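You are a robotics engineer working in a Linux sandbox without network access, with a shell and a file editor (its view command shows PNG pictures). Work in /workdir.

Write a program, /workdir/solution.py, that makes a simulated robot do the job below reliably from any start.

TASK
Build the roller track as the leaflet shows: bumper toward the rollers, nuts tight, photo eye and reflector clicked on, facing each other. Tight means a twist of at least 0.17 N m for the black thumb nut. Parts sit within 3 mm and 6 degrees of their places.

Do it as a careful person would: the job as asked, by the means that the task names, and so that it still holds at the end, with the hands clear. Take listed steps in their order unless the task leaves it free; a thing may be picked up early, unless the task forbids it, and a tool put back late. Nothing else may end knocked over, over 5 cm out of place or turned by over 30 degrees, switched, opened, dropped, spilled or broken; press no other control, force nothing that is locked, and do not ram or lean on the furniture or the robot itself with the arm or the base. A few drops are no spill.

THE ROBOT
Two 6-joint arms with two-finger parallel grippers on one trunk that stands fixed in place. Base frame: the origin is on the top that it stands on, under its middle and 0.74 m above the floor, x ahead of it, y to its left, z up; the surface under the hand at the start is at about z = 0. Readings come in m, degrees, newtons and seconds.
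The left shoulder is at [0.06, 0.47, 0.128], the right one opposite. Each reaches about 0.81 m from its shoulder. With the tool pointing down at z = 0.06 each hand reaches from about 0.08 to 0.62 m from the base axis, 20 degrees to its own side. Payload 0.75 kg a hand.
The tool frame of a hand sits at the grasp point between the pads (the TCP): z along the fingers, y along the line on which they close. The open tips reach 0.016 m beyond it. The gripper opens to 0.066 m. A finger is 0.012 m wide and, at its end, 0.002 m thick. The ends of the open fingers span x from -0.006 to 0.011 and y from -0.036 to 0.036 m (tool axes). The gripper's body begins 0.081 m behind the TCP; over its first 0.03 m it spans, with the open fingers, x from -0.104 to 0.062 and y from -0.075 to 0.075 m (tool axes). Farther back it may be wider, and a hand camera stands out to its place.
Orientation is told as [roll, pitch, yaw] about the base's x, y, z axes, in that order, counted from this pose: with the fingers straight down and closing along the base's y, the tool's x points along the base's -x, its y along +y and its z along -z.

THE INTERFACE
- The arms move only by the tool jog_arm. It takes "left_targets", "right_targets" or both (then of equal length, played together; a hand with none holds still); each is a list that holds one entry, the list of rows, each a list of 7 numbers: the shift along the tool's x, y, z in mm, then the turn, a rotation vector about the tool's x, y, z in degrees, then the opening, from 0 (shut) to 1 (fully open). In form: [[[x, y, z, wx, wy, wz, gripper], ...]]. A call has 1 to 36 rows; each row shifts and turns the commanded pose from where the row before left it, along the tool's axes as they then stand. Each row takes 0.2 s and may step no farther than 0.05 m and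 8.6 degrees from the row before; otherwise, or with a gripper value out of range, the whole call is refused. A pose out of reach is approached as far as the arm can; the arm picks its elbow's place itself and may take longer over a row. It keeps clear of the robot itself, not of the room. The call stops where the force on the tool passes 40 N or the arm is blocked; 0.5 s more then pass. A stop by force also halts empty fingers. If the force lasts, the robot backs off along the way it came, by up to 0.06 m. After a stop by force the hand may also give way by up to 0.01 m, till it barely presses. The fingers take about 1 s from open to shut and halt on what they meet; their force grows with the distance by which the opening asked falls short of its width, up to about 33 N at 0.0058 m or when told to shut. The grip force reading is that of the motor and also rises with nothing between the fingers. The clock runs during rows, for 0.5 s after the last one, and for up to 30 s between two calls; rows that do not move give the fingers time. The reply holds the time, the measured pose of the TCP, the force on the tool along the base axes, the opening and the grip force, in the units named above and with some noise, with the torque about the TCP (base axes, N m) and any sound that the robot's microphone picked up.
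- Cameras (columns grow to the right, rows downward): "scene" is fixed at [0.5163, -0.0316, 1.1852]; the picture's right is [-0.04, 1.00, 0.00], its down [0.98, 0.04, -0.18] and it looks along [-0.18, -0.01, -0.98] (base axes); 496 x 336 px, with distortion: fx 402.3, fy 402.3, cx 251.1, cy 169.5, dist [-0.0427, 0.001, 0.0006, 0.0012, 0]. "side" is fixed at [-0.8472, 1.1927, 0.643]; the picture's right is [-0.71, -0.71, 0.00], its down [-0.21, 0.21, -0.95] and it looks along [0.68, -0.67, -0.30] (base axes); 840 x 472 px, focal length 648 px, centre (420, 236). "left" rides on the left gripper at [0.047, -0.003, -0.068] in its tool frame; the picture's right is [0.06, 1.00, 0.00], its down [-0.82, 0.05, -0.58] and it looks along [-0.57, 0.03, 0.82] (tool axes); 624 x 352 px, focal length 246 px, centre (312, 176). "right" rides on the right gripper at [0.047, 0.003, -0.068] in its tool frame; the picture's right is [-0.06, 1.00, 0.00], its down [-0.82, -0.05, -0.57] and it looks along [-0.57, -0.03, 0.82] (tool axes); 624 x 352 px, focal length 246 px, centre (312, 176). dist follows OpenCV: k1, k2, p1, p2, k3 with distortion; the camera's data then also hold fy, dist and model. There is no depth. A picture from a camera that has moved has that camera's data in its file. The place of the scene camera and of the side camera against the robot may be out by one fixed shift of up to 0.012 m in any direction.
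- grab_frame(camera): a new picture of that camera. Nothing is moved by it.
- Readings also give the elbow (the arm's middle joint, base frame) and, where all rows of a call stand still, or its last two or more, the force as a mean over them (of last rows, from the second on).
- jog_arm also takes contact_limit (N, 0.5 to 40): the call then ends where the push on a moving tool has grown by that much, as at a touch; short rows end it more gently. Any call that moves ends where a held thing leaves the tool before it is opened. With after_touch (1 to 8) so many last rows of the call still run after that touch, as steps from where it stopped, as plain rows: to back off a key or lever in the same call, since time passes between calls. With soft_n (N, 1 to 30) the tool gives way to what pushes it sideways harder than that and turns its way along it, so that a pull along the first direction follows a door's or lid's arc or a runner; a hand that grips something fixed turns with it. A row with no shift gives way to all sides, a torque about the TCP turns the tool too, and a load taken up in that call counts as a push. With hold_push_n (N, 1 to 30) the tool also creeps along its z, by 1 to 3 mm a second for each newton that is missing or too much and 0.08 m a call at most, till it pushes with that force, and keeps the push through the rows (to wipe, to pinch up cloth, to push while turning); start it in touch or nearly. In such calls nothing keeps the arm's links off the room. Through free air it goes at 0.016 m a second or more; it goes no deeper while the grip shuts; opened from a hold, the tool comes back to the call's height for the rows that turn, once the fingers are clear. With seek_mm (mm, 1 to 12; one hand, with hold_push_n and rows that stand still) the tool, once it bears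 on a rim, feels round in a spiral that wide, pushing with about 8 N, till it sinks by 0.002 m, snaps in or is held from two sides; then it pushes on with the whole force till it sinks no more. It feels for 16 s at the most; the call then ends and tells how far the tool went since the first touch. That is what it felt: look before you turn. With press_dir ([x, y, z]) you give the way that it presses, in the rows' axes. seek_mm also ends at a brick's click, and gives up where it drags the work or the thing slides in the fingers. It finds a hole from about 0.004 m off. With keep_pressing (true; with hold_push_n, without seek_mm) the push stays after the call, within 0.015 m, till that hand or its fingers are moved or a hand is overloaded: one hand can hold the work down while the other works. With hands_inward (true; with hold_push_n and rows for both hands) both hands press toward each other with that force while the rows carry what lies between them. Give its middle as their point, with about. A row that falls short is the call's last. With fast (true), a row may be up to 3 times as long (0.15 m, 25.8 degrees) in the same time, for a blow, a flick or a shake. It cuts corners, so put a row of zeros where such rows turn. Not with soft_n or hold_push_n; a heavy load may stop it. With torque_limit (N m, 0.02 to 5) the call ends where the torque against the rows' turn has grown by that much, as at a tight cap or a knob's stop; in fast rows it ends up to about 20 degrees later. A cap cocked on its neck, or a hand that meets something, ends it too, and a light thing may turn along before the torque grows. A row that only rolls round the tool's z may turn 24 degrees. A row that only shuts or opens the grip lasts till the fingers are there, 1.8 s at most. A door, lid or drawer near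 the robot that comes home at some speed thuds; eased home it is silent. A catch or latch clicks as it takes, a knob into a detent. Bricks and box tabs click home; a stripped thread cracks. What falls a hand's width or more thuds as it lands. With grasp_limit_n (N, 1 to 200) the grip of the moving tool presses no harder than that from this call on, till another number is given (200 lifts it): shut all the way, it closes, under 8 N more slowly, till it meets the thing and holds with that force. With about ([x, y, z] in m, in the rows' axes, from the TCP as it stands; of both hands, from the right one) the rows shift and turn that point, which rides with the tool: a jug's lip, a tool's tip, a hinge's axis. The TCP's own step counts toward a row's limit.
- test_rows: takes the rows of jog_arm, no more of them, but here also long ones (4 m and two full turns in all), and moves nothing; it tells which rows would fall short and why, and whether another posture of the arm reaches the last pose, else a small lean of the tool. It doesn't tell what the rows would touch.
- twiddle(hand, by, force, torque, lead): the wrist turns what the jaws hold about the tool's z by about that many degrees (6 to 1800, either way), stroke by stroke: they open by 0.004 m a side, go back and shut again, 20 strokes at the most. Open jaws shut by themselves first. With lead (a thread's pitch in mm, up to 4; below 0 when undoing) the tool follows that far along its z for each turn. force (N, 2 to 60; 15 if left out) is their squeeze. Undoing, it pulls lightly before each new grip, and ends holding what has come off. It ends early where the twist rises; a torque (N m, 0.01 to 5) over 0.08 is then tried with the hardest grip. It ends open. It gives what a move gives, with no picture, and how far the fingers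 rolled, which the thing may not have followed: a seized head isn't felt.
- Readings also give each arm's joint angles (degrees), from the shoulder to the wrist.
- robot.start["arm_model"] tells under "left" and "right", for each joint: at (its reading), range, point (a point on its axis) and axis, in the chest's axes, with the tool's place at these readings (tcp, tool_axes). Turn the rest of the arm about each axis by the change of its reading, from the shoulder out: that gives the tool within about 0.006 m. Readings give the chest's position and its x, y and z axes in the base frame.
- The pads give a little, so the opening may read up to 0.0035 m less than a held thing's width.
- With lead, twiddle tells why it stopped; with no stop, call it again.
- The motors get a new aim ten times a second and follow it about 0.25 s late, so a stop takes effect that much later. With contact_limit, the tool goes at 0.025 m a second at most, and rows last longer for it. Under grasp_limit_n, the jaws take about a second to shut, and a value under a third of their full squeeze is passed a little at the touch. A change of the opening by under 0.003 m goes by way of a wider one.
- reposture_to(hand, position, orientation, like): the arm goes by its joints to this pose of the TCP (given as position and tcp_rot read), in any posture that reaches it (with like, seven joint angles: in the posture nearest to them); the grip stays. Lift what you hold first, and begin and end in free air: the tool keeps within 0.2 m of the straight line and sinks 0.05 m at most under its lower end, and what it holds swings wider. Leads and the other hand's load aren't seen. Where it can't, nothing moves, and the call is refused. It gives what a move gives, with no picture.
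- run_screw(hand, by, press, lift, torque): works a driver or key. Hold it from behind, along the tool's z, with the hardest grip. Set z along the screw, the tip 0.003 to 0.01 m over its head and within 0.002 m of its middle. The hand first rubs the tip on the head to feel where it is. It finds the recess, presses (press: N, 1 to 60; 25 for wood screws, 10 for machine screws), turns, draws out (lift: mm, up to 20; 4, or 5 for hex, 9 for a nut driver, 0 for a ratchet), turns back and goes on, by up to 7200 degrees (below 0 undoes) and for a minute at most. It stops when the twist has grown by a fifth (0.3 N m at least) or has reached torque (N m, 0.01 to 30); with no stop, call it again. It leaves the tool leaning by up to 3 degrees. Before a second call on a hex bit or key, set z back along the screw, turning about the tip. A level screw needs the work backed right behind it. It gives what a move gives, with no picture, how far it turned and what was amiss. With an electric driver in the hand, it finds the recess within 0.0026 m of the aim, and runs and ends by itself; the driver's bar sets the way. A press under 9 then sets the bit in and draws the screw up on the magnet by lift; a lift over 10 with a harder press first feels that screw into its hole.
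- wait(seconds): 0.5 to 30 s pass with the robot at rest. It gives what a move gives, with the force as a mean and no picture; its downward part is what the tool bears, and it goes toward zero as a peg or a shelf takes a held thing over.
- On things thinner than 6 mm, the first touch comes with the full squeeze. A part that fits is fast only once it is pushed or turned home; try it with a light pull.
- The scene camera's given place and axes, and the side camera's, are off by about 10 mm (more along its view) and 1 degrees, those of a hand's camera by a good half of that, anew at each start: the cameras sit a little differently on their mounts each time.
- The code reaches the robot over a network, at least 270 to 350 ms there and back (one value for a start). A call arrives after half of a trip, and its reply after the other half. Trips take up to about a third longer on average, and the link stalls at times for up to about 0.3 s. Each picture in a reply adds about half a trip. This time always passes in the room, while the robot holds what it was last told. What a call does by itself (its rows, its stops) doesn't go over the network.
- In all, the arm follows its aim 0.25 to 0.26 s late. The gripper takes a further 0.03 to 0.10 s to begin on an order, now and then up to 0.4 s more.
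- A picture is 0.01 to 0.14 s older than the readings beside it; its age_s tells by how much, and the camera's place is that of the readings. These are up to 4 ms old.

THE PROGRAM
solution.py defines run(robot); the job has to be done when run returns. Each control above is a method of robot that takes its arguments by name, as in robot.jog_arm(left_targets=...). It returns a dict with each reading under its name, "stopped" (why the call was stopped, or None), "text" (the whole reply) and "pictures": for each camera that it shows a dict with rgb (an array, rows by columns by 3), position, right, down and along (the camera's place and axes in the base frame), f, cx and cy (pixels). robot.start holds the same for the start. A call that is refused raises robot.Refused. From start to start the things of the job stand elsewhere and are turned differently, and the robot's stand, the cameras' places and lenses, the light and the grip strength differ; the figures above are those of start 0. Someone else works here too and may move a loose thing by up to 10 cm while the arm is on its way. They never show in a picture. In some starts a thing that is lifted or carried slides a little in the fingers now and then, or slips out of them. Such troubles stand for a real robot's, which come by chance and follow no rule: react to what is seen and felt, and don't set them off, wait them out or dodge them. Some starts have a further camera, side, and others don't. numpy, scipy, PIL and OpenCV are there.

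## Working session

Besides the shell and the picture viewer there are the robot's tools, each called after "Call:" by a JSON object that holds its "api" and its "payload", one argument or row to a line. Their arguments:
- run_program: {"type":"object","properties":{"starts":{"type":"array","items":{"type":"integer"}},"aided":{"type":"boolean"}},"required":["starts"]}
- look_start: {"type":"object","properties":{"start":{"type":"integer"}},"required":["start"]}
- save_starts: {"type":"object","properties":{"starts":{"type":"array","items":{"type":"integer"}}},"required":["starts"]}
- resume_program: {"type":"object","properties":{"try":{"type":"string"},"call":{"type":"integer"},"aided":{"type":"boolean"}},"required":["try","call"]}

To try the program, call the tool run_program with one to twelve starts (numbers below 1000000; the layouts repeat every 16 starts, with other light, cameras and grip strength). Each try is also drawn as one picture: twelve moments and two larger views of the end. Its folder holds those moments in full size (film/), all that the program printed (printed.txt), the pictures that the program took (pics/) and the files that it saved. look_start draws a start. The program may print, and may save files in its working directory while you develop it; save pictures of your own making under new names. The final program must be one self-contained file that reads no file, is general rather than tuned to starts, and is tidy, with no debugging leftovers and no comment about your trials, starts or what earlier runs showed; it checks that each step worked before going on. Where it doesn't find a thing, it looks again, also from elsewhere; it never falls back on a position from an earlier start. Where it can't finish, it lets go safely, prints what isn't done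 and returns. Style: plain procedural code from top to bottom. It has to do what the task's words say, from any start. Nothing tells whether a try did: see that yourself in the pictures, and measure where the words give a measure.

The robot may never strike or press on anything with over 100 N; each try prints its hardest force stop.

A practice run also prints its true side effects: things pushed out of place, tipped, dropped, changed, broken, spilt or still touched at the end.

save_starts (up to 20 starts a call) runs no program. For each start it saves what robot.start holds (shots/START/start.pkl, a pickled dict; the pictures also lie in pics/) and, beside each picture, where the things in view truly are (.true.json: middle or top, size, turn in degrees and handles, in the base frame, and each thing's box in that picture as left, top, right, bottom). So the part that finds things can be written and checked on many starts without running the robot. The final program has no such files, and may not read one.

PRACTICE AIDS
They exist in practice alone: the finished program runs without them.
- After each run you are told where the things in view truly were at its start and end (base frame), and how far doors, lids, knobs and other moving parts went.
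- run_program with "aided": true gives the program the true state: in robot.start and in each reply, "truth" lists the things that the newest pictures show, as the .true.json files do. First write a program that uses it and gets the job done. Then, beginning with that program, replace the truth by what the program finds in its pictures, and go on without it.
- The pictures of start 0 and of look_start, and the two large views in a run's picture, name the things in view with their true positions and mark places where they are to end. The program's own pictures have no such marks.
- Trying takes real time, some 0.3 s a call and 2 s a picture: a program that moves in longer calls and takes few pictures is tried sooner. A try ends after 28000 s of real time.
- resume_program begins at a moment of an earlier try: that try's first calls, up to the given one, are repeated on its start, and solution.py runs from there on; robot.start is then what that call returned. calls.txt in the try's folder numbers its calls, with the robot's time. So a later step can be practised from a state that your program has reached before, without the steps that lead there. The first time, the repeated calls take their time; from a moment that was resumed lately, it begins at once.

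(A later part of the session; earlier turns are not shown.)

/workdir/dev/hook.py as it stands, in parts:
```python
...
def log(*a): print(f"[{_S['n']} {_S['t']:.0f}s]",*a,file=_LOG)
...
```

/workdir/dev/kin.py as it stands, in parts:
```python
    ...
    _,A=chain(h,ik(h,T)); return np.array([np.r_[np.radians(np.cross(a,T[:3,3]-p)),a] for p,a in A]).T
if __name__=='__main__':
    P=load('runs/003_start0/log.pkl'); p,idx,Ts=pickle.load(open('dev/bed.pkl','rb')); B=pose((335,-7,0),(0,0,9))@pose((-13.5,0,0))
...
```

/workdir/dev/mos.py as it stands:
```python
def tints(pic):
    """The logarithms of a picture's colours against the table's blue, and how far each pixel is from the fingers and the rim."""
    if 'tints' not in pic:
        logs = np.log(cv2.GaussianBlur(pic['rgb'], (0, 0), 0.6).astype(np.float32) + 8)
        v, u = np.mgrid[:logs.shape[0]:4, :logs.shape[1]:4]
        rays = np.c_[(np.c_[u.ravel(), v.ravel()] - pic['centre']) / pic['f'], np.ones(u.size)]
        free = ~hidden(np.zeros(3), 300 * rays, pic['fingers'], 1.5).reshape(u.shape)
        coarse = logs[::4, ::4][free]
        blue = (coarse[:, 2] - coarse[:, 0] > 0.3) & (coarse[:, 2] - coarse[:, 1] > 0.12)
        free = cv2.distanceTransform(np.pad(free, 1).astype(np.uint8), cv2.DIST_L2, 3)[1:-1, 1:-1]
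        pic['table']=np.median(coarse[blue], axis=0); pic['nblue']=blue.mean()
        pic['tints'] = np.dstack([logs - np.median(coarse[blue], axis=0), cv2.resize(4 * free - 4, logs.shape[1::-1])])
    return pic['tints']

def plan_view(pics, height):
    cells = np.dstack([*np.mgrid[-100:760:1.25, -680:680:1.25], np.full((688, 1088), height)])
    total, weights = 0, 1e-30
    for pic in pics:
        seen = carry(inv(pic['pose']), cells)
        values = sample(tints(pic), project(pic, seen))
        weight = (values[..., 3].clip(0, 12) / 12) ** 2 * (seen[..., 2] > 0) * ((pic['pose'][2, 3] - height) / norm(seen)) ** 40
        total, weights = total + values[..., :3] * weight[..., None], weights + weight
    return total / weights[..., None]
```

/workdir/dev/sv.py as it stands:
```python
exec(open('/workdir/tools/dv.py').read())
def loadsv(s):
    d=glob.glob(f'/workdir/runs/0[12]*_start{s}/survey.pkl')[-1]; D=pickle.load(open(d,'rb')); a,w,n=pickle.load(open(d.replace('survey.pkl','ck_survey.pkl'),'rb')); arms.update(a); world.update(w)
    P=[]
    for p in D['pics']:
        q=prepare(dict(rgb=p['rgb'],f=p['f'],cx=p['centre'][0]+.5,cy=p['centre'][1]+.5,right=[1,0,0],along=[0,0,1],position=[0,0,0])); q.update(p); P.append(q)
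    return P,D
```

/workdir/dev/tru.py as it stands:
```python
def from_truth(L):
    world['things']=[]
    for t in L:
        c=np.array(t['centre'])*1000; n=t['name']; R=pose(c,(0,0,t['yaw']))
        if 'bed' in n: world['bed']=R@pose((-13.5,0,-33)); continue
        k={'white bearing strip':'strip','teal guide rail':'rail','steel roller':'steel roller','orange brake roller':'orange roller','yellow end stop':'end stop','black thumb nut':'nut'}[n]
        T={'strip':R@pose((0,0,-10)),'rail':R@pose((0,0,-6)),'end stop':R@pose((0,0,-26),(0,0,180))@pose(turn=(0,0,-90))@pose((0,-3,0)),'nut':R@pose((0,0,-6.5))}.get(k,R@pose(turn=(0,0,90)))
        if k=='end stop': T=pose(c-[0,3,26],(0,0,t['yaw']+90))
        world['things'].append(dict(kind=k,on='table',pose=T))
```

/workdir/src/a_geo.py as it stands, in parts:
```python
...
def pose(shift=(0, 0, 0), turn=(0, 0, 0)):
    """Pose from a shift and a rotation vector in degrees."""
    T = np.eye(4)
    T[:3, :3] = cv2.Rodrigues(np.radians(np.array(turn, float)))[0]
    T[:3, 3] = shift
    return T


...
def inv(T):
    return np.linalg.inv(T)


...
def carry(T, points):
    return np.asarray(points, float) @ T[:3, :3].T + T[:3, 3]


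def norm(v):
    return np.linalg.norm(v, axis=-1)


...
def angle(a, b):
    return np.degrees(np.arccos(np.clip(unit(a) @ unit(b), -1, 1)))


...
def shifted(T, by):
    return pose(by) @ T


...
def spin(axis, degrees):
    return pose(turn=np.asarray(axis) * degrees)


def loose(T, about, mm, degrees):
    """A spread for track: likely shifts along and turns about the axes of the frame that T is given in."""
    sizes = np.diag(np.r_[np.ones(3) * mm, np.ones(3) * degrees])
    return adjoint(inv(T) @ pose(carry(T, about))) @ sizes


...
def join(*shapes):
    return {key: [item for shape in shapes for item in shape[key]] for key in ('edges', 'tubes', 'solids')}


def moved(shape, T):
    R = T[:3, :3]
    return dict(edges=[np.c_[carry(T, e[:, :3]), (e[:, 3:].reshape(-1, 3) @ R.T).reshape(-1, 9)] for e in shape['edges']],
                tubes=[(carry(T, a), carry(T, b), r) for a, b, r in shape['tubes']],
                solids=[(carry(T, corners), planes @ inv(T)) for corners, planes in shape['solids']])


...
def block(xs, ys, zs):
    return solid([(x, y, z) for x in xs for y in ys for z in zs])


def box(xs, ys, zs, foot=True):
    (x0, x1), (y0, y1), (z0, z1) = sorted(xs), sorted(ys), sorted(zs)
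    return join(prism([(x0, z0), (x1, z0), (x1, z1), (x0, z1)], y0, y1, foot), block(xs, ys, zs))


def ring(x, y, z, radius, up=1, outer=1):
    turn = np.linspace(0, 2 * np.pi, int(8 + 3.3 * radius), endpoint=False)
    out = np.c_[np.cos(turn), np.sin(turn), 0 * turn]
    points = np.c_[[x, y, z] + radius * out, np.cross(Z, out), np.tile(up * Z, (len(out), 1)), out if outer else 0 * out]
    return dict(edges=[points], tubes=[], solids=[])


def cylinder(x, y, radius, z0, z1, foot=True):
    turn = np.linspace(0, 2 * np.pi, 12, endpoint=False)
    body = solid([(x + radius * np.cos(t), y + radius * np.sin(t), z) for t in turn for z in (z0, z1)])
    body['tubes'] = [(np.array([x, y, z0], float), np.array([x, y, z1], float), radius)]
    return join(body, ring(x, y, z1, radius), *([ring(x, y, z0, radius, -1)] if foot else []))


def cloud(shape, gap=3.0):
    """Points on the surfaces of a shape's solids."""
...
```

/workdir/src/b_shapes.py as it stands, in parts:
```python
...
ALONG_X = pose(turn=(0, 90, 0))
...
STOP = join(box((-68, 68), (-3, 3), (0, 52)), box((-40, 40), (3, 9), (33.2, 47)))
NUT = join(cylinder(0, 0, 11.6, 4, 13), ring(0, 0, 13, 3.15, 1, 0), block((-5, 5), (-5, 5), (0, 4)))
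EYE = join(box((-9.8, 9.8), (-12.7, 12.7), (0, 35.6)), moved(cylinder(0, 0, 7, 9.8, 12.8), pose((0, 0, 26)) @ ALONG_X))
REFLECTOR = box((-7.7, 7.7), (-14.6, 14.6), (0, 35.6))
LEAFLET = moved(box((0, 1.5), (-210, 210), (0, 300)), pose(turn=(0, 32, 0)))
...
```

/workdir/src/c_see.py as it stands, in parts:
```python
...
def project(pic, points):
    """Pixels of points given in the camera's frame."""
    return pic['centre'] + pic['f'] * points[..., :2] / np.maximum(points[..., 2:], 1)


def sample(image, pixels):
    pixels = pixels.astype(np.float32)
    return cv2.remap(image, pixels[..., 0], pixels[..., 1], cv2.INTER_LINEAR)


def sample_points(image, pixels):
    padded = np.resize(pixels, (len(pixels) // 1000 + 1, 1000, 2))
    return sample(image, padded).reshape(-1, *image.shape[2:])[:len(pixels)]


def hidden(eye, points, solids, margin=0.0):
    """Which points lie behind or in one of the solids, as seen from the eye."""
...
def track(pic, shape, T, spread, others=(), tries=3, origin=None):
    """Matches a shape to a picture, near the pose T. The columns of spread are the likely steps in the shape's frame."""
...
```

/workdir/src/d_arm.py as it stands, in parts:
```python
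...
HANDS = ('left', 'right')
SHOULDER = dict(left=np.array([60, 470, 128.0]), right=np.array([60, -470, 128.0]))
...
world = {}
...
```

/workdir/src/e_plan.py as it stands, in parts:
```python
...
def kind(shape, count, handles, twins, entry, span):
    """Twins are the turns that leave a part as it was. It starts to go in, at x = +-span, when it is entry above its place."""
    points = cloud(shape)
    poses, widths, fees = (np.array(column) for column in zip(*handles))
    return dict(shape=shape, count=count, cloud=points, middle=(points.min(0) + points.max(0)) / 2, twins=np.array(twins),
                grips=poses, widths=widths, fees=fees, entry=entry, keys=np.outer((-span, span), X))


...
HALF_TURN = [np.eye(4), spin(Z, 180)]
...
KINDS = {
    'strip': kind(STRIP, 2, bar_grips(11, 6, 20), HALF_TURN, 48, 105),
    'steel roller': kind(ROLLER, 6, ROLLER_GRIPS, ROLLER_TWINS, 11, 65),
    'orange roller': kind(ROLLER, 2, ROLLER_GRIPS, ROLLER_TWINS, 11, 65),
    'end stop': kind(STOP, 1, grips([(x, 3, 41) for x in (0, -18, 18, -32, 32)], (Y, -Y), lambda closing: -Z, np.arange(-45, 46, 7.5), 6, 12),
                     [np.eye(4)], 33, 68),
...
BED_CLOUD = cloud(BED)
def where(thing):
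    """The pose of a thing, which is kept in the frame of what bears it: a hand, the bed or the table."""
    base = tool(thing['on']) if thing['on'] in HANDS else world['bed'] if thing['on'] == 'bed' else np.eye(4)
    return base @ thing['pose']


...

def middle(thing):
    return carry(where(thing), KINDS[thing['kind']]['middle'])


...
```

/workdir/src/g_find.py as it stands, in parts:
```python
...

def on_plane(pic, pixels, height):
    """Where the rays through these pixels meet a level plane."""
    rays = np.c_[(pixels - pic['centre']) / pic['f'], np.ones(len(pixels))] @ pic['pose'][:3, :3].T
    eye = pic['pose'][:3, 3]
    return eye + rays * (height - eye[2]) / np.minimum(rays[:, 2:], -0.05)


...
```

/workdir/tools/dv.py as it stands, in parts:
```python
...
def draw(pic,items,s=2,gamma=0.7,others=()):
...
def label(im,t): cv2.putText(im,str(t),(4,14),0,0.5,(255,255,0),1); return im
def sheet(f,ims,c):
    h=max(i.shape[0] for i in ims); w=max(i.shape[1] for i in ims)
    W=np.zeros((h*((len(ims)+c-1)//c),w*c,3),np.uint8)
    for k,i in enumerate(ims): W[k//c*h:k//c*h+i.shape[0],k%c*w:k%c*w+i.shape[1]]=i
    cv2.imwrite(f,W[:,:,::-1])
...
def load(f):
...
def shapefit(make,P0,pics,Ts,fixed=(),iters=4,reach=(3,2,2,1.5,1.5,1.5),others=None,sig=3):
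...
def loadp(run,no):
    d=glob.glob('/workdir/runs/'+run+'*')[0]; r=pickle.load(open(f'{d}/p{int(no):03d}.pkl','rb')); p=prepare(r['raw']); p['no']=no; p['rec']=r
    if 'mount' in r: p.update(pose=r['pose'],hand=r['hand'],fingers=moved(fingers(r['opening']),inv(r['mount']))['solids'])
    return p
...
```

View /workdir/v/a.png

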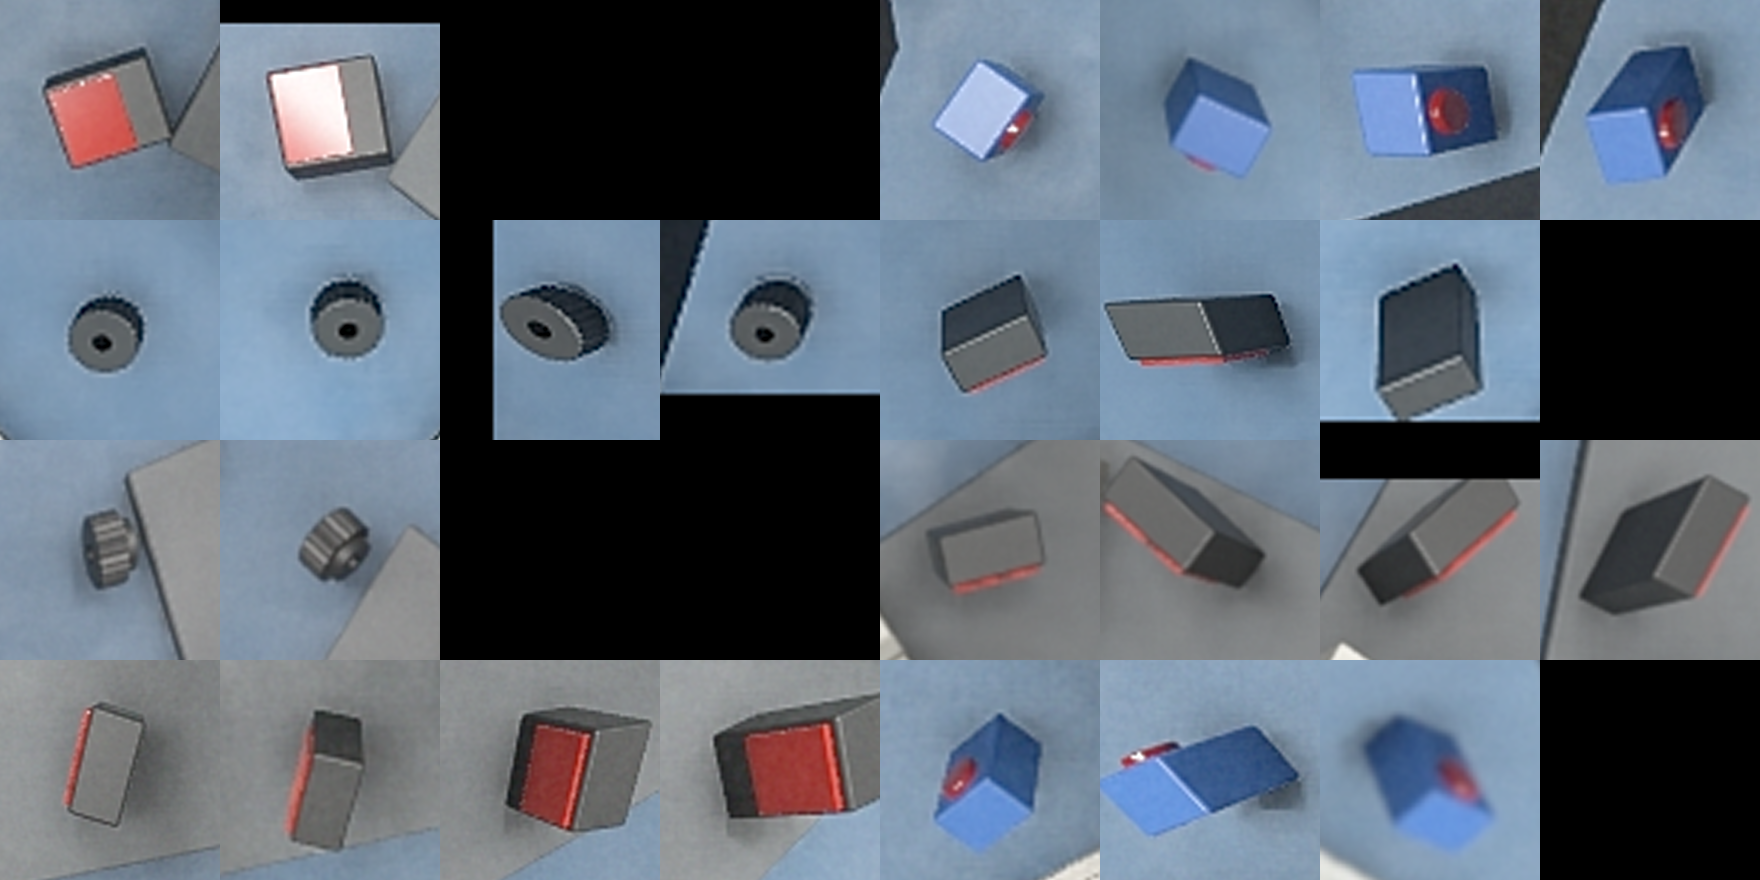

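View /workdir/v/b.png

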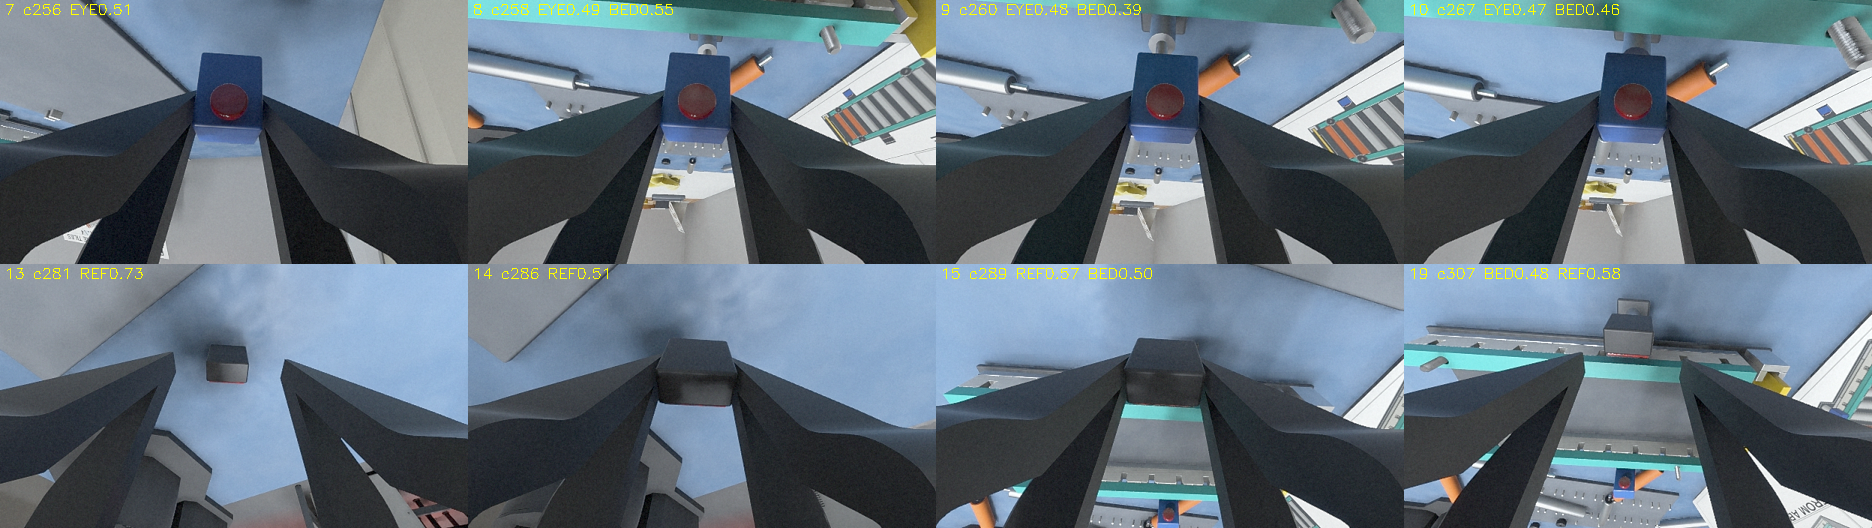

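```bash
cd /workdir; python - <<'E'
s=open('src/b_shapes.py').read()
s=s.replace("REFLECTOR = box((-7.7, 7.7), (-14.6, 14.6), (0, 35.6))","REFLECTOR = join(box((-7.7, 7.7), (-14.6, 14.6), (0, 35.6)), box((7.7, 9.5), (-13.5, 13.5), (13, 35)))")
s=s.replace("block((-5, 5), (-5, 5), (0, 4)))","cylinder(0, 0, 7, 0, 4), ring(0, 0, 0, 3.15, -1, 0))")
open('src/b_shapes.py','w').write(s)
s=open('src/g_find.py').read()
s+='''

def tints(pic):
    """For each pixel: redness, blueness and brightness, judged by the table's blue, and the way to the fingers or the rim."""
    if 'tints' not in pic:
        red, green, blue = np.log(cv2.GaussianBlur(pic['rgb'], (0, 0), 0.6).astype(np.float32) + 8).transpose(2, 0, 1)
        tint = np.dstack([red - green, blue - green, green])
        v, u = np.mgrid[:green.shape[0]:4, :green.shape[1]:4]
        rays = np.c_[(np.c_[u.ravel(), v.ravel()] - pic['centre']) / pic['f'], np.ones(u.size)]
        free = ~hidden(np.zeros(3), 300 * rays, pic['fingers'], 1.5).reshape(u.shape)
        table = tint[::4, ::4][free]
        table = table[(table[:, 1] - table[:, 0] > 0.25) & (table[:, 1] > 0.1)]
        table = np.median(table, axis=0) - [-0.24, 0.21, 0] if len(table) > 200 else [0, 0, 4.8]
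        free = cv2.distanceTransform(np.pad(free, 1).astype(np.uint8), cv2.DIST_L2, 3)[1:-1, 1:-1]
        pic['tints'] = np.dstack([tint - table, cv2.resize(4 * free - 4, green.shape[::-1])]).astype(np.float32)
    return pic['tints']


def suits(colour, tint):
    """How well tints suit a colour, from 0 to 1. Each of the three has a range, with soft ends."""
    low, high = np.array(COLOURS[colour]).T
    return (np.minimum(tint[..., :3] - low, high - tint[..., :3]) / [0.15, 0.12, 0.3] + 0.5).clip(0, 1).min(-1)


def plan_view(pics):
    """The table's tints from above, each cell from the pictures that see it most steeply."""
    total, weights = 0, 1e-30
    for pic in pics:
        seen = carry(inv(pic['pose']), CELLS)
        tint = sample(tints(pic), project(pic, seen))
        weight = (tint[..., 3:].clip(0, 12) / 12) ** 2 * (seen[..., 2:] > 0) * ((pic['pose'][2, 3] - 18) / norm(seen)[..., None]) ** 40
        total, weights = total + tint[..., :3] * weight, weights + weight
    return (total / weights).astype(np.float32)


def covered(points):
    """The cells of the plan view that lie under these points, or nearly."""
    cells = ((points[:, :2] - CELLS[0, 0, :2]) / 2).round().astype(int).clip(0, np.array(CELLS.shape[:2]) - 1)
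    mask = np.zeros(CELLS.shape[:2], np.uint8)
    mask[cells[:, 0], cells[:, 1]] = 1
    return cv2.dilate(mask, np.ones((5, 5))) > 0


def peaks(value, length, width, count):
    """Poses of the oblongs of this size in which a value of the plan view stands out most."""
    half = int(length / 4) + 7
    cells = np.dstack(np.mgrid[-half:half + 1, -half:half + 1]) * 2
    turns, scores = np.linspace(0, 180, int(length / width * 3.3) if length > width else 1, endpoint=False), []
    for turn in turns:
        along, across = np.abs(cells @ spin(Z, turn)[:2, :2]).transpose(2, 0, 1)
        out = np.maximum(along - length / 2, across - width / 2)
        inside, around = (0.5 - out / 2).clip(0, 1), (out > 2) & (out < 4 + width / 3)
        scores.append(cv2.filter2D(value.astype(np.float32), -1, inside / inside.sum() - around / around.sum()))
    best, turn, found = np.max(scores, axis=0), turns[np.argmax(scores, axis=0)], []
    while len(found) < count and best.max() > 0.13:
        cell = np.unravel_index(best.argmax(), best.shape)
        found.append(pose(CELLS[cell] * [1, 1, 0], turn[cell] * Z))
        best[(np.abs(carry(inv(found[-1]), CELLS)[..., :2]) < (length / 2 + 8, width / 2 + 8)).all(-1)] = 0
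    return found


def best_views(pics, points):
    """The pictures that show these points, the clearest first."""
    sizes = []
    for pic in pics:
        seen = carry(inv(pic['pose']), points)
        sizes.append(np.mean((sample_points(tints(pic), project(pic, seen))[:, 3] > 2) * (seen[:, 2] > 0)) * (300 / norm(seen.mean(0))) ** 3)
    return [pics[k] for k in np.argsort(sizes)[::-1] if sizes[k] > 0.2 * max(sizes)]


def colouring(name, T, pics):
    """How well the pictures bear out the colours of a part at T. The last solid of a part with two colours has the second."""
    its, votes = KINDS[name], []
    solids = moved(dict(its['shape'], edges=[], tubes=[]), T)['solids']
    for colour, points in zip(LOOKS[name][0], its['patches']):
        points, agree = carry(T, points), []
        for pic in pics:
            shown = points[~hidden(pic['pose'][:3, 3], points, solids, -0.3)]
            tint = sample_points(tints(pic), project(pic, carry(inv(pic['pose']), shown))) if len(shown) else np.zeros((0, 4))
            agree.extend(suits(colour, tint[tint[:, 3] > 0]))
        votes.append((np.sum(agree) + 3) / (len(agree) + 10))
    return np.mean(votes)


def examine(name, T, spread, pics, witnesses):
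    """Fits a part to one picture after another. Gives how well its edges and colours suit them, and its pose."""
    matches, counts = [], []
    for pic in pics:
        fit = track(pic, KINDS[name]['shape'], T, spread, pic['blocking'], 2)
        matches.append(fit['match'])
        counts.append(fit['count'] + 0.1)
        if fit['match'] > 0.3:
            left = np.linalg.inv(np.linalg.inv(spread @ spread.T) + fit['told'])
            T, spread = fit['pose'], np.linalg.cholesky(left + np.diag([1, 1, 1, 0.4, 0.4, 0.4]) ** 2)
    return np.average(matches, weights=counts) * (0.3 + 0.7 * colouring(name, T, witnesses)), T


def recognise(name, spot, rests, pics):
    """The most likely pose of a part that rests in one of these ways at a spot, and how likely it is."""
    its, guesses = KINDS[name], []
    small = np.ptp(its['cloud'], axis=0).max() < 50
    on_bed = (np.abs(carry(inv(world['bed']), spot[:3, 3])[:2]) < (175, 80)).all()
    floor, doubt = (25, 15) if on_bed else (4, 4)
    pics = best_views(pics, carry(spot, its['cloud'][::11] - its['middle'] + (floor + 10) * Z))[:4]
    for rest in rests if pics else ():
        T = spot @ rest @ pose(-its['middle'])
        T = shifted(T, (floor - carry(T, its['cloud'])[:, 2].min()) * Z)
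        spread = loose(T, its['middle'], np.array([5, 5, doubt]), np.array([2, 2, 12 if small else 2]) * (1 + on_bed))
        guesses.append(examine(name, T, spread, pics[:1], pics))
    guesses = [T for _, T in sorted(guesses, key=lambda guess: -guess[0])[:4]]
    fits = [examine(name, T, loose(T, its['middle'], np.array([2.5, 2.5, doubt]), 6 if small else 2), pics + pics[:1], pics) for T in guesses]
    return max(fits, key=lambda fit: fit[0], default=(0, spot))


def missing(name):
    return KINDS[name]['count'] - sum(thing['kind'] == name for thing in world['things'])


def take_stock(pics):
    """Adds the parts that the pictures show and that are not known yet."""
    plan = plan_view(pics)
    at_leaflet = carry(inv(world['leaflet']), CELLS)
    taken = ((at_leaflet[..., 0] > 0) & (np.abs(at_leaflet[..., 1]) < 215)) | (norm(CELLS[..., :2]) < 55)
    taken |= (norm((np.abs(CELLS) - SHOULDER['left'])[..., :2]) < 100) | covered(carry(world['bed'], BED_CLOUD[BED_CLOUD[:, 2] > 12]))
    for name in filter(missing, KINDS):
        fits = []
        for thing in world['things']:
            taken |= covered(carry(where(thing), KINDS[thing['kind']]['cloud'])) & (thing['on'] not in HANDS)
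        for pic in pics:
            pic['blocking'] = [part for t in world['things'] if t['on'] not in HANDS for part in solids_of(t)]
        for colour, length, width, rests in LOOKS[name][1:]:
            value = suits(colour, plan) if colour else -plan[..., 2].clip(-1.2, 0)
            spots = peaks(np.where(taken, 0 if colour else 0.5, value), length, width, missing(name) + 3)
            fits += [recognise(name, spot, rests, pics) for spot in spots if not (taken & covered(spot[None, :3, 3])).any() or length > 50]
        found = []
        for score, T in sorted(fits, key=lambda fit: -fit[0]):
            thing = dict(kind=name, on='table', pose=T, score=score)
            if all(norm(middle(thing) - middle(t)) > 14 for t in found + [t for t in world['things'] if t['on'] not in HANDS]):
                found.append(thing)
        world.setdefault('dbg',{})[name]=found
        world['things'] += [thing for thing in found[:missing(name)] if thing['score'] > 0.2]
'''
s=s.replace('''def on_plane(''','''CELLS = np.dstack([*np.mgrid[-100:760:2, -680:680:2], np.full((430, 680), 18)]).astype(np.float32)
ANY = (-9, 9)
COLOURS = dict(white=((-0.15, 0.2), (-0.2, 0.12), (0.15, 9)), steel=((-0.15, 0.2), (-0.2, 0.12), (-0.05, 9)),
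               teal=((-9, -0.12), (-9, 0.1), (-0.5, 9)), orange=((0.35, 9), (-9, -0.3), ANY), yellow=((-0.1, 0.4), (-9, -0.35), ANY),
               red=((0.3, 9), (-0.3, 9), ANY), blue=(ANY, (0.33, 9), ANY), black=((-0.2, 0.2), (-0.2, 0.16), (-9, -0.05)))
FACES = [spin(X, a) for a in (0, 90, 180, 270)]
BOXES = [spin(Z, a) @ face for a in range(0, 360, 30) for face in FACES + [spin(Y, 90), spin(Y, -90)]]
# Of each part: its colours, and then what it may look like from above: colour (None for dark), length, width, ways to rest.
LOOKS = {
    'strip': (['white'], ('white', 285, 16, FACES)),
    'steel roller': (['steel'], ('white', 112, 14, FACES[:1])),
    'orange roller': (['orange'], ('orange', 108, 20, FACES[:1])),
    'end stop': (['yellow', 'black'], ('yellow', 136, 14, HALF_TURN), ('yellow', 136, 50, [a @ b for a in HALF_TURN for b in FACES[1::2]])),
    'rail': (['teal'], ('teal', 285, 14, FACES[:2])),
    'nut': (['black'], (None, 6, 6, FACES[::2]), (None, 22, 22, FACES[::2] + [spin(Z, a) @ FACES[1] for a in range(0, 360, 30)])),
    'photo eye': (['blue', 'red'], ('blue', 24, 24, BOXES)),
    'reflector': (['black', 'red'], ('red', 20, 20, BOXES), (None, 26, 26, BOXES))}


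def on_plane(''',1)
s=s.replace("for name in filter(missing, KINDS):","for name in filter(missing, sorted(KINDS, key=lambda name: (-np.ptp(KINDS[name]['cloud'], axis=0).max(), name))):")
open('src/g_find.py','w').write(s)
s=open('src/e_plan.py').read()
s=s.replace('''    poses, widths, fees = (np.array(column) for column in zip(*handles))
''','''    poses, widths, fees = (np.array(column) for column in zip(*handles))
    last = cloud(dict(solids=shape['solids'][-1:]), 2)
    patches = [some[::len(some) // 150 + 1] for some in (points[norm(points[:, None] - last).min(1) > 2], last)] if len(shape['solids']) == 2 else [points[::len(points) // 150 + 1]]
''').replace("keys=np.outer((-span, span), X))","keys=np.outer((-span, span), X), patches=patches)")
s=s.replace('''def middle(thing):''','''def solids_of(thing):
    return moved(dict(KINDS[thing['kind']]['shape'], edges=[], tubes=[]), where(thing))['solids']


def middle(thing):''')
open('src/e_plan.py','w').write(s)
E
cat > dev/det.py <<'E'
exec(open('/workdir/dev/sv.py').read())
NM={'white bearing strip':'strip','teal guide rail':'rail','steel roller':'steel roller','orange brake roller':'orange roller','yellow end stop':'end stop','black thumb nut':'nut'}
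for s in sys.argv[1:]:
    P,D=loadsv(s); t=time.process_time(); world['things']=[]; take_stock(P); o=[]
    for n,F in world['dbg'].items():
        c=KINDS[n]['count']; tr=np.array([t['centre'] for t in D['truth'] if NM.get(t['name'])==n]).reshape(-1,3)*1000
        err=max((min(norm(middle(f)-q) for f in F[:c]) for q in tr),default=0) if F else -1
        o.append(f"{n[:5]} {' '.join('%.2f'%f['score'] for f in (F[:c] if c<3 else F[c-2:c]))}|{F[c]['score'] if len(F)>c else 0:.2f} e{err:.0f}")
    print(s,f'{time.process_time()-t:.0f}s',', '.join(o).replace('0.','.'),flush=True)
    pickle.dump(world['things'],open(f'/tmp/things{s}.pkl','wb'))
E
(python dev/det.py 28 29 31 32 &  python dev/det.py 36 37 39 41; wait)
```

```text
36 15s rail .83 .79|.27 e3, strip .43 .41|.25 e2, orang .44 .41|.15 e7, steel .28 .28|.27 e195, end s .44|.29 e6, photo .46|.00 e0, refle .42|.14 e0, nut .63 .61|.22 e5
28 17s rail .78 .77|.28 e9, strip .37 .36|.29 e9, orang .39 .31|.12 e8, steel .26 .24|.19 e395, end s .52|.19 e9, photo .32|.00 e0, refle .39|.19 e0, nut .44 .16|.16 e71
37 14s rail .81 .77|.29 e5, strip .41 .36|.29 e6, orang .45 .44|.15 e6, steel .25 .25|.22 e332, end s .60|.15 e7, photo .46|.00 e0, refle .51|.20 e0, nut .23 .17|.10 e6
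29 15s rail .84 .80|.24 e4, strip .40 .40|.29 e3, orang .46 .44|.12 e5, steel .28 .24|.24 e133, end s .56|.18 e4, photo .42|.00 e0, refle .49|.16 e0, nut .61 .57|.30 e2
39 15s rail .81 .73|.27 e8, strip .44 .44|.22 e7, orang .46 .43|.12 e7, steel .28 .25|.23 e6, end s .57|.25 e7, photo .49|.00 e0, refle .49|.20 e0, nut .59 .59|.14 e4
31 15s rail .84 .78|.30 e4, strip .41 .39|.28 e4, orang .34 .33|.18 e8, steel .25 .24|.23 e163, end s .59|.17 e4, photo .43|.00 e0, refle .62|.09 e0, nut .44 .12|.05 e198
32 12s rail .76 .72|.24 e4, strip .41 .40|.28 e5, orang .47 .41|.15 e6, steel .25 .23|.23 e200, end s .55|.14 e4, photo .31|.00 e0, refle .09|.00 e0, nut .55 .50|.21 e4
41 16s rail .80 .77|.24 e1, strip .42 .38|.28 e2, orang .43 .36|.14 e2, steel .23 .21|.18 e324, end s .54|.18 e1, photo .34|.00 e0, refle .34|.08 e0, nut .45 .13|.07 e138
```

```bash
cd /workdir; cat > dev/pv.py <<'E'
exec(open('/workdir/dev/sv.py').read())
def pvdraw(P,things,z=1.5):
    M=plan_view(P); im=(np.exp(np.dstack([M[...,0]+M[...,2],M[...,2],M[...,1]+M[...,2]]))*125).clip(0,255).astype(np.uint8); im=cv2.resize(im,None,fx=z,fy=z,interpolation=cv2.INTER_CUBIC)
    px=lambda p:tuple(int(v) for v in (((p[:2]-CELLS[0,0,:2])/2+.5)*z-.5)[::-1])
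    for t in things:
        C=KINDS[t['kind']]['cloud']; h=cv2.convexHull(np.array([px(p) for p in carry(where(t),C)])); cv2.polylines(im,[h],True,(255,0,255),1)
        cv2.putText(im,f"{t['kind'][:3]}{t.get('score',0)*100:.0f} {angle(where(t)[:3,2],Z):.0f}",px(middle(t)+[-12,10,0]),0,.4,(255,255,0),1)
    return im[20:-20,40:-40]
if __name__=='__main__' and sys.argv[0].endswith('pv.py'):
    ims=[]
    for s in sys.argv[1:]:
        P,D=loadsv(s); ims.append(label(pvdraw(P,pickle.load(open(f'/tmp/things{s}.pkl','rb'))).copy(),s))
    sheet('v/a.png',ims,2)
E
python dev/pv.py 28 32 41 31
```

```text
(no output)
```

View /workdir/v/a.png

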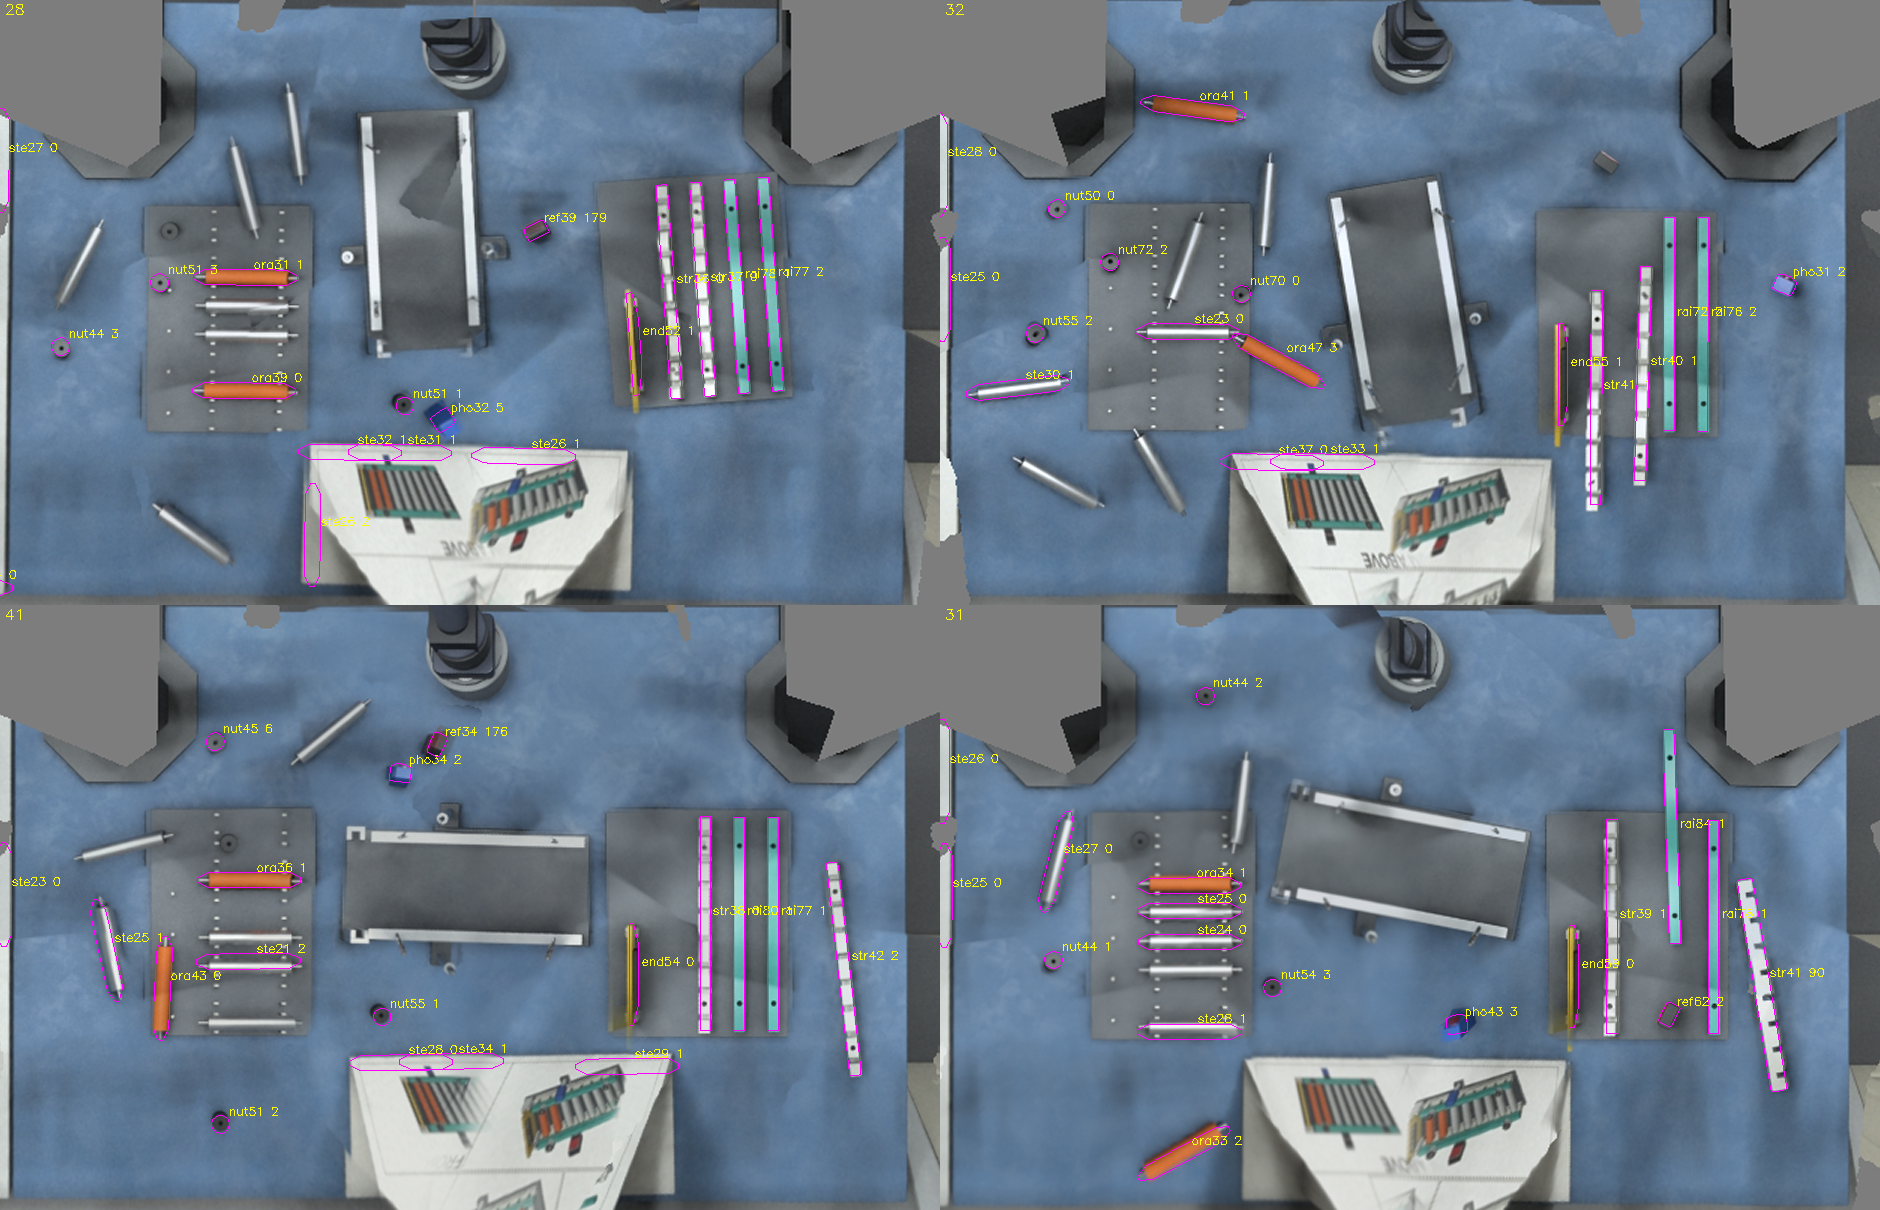

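```bash
cd /workdir; cat > /tmp/s.py <<'E'
exec(open('/workdir/dev/sv.py').read())
def mk_r(p): return join(box((-p['a'],p['a']),(-p['b'],p['b']),(0,p['h'])),box((p['a'],p['c']),(-p['w'],p['w']),(p['z0'],p['z1'])))
def mk_e(p): return join(box((-p['a'],p['a']),(-p['b'],p['b']),(0,p['h'])),moved(cylinder(0,0,p['r'],p['a'],p['c']),pose((0,0,p['z']))@ALONG_X))
def mk_n(p): return join(cylinder(0,0,p['r'],p['z'],p['h']),ring(0,0,p['h'],3.15,1,0),cylinder(0,0,p['c'],0,p['z']),ring(0,0,0,3.15,-1,0))
R={'reflector':([],[]),'photo eye':([],[]),'nut':([],[])}
for s in (29,31,36,37,39,41,28,32):
    P,D=loadsv(s)
    for t in pickle.load(open(f'/tmp/things{s}.pkl','rb')):
        if t['kind'] in R and angle(t['pose'][:3,2],Z)<120 and (t['kind']!='nut' or s in(37,39)):
            for p in best_views(P,carry(t['pose'],KINDS[t['kind']]['cloud']))[:4]:
                f=track(p,KINDS[t['kind']]['shape'],t['pose'],np.diag([1.5,1.5,1.5,1,1,2]))
                if f['match']>.4: R[t['kind']][0].append(p); R[t['kind']][1].append(f['pose'])
for k,nos,nm in (('photo eye',(6,7,8,12),'EYE'),('reflector',(13,14,19),'REFLECTOR')):
    for no in nos:
        p=loadp('016',no)
        for f in p['rec']['fits']:
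            if f['name']==nm: R[k][0].append(p); R[k][1].append(p['pose']@f['view'])
shapefit(mk_r,dict(a=7.7,b=14.6,h=35.6,c=9.5,w=13.5,z0=13,z1=35),*R['reflector'],fixed=('b',),iters=6)
p,Ts=shapefit(mk_e,dict(a=9.8,b=12.7,h=35.6,c=12.8,r=7,z=26),*R['photo eye'],fixed=('b',),iters=6)
shapefit(mk_n,dict(r=11.6,z=4,h=13,c=7),*R['nut'],fixed=('r',),iters=6)
ims=[]
for q,T in list(zip(R['photo eye'][0],Ts))[-4:]:
    u,v=project(q,carry(inv(q['pose'])@T,[0,0,18])).astype(int); ims.append(draw(q,[(mk_e(p),T)],4)[max(0,4*v-280):4*v+280,4*u-220:4*u+220])
sheet('v/a.png',ims,4)
E
python /tmp/s.py | cut -c1-170
```

```text
a=7.61(0.06) h=35.35(0.42) c=9.51(0.13) w=13.56(0.14) z0=12.90(0.32) z1=35.25(0.42) [0.7  0.64 0.66 0.67 0.59 0.7  0.76 0.62 0.63 0.58 0.71 0.65 0.48 0.63]
a=9.60(0.05) h=33.43(0.21) c=13.01(0.12) r=6.68(0.05) z=24.42(0.21) [0.64 0.69 0.65 0.69 0.62 0.6  0.66 0.6  0.61 0.73 0.68 0.6  0.64 0.69 0.76 0.7  0.63 0.71 0.77 0.58 0
 0.68]
z=4.01(0.36) h=12.38(0.37) c=8.83(0.30) [0.63 0.8  0.7  0.78 0.57 0.47 0.79 0.67 0.85 0.84 0.81 0.85 0.85 0.85 0.86 0.85 0.84 0.72 0.79 0.76 0.87 0.87]
```

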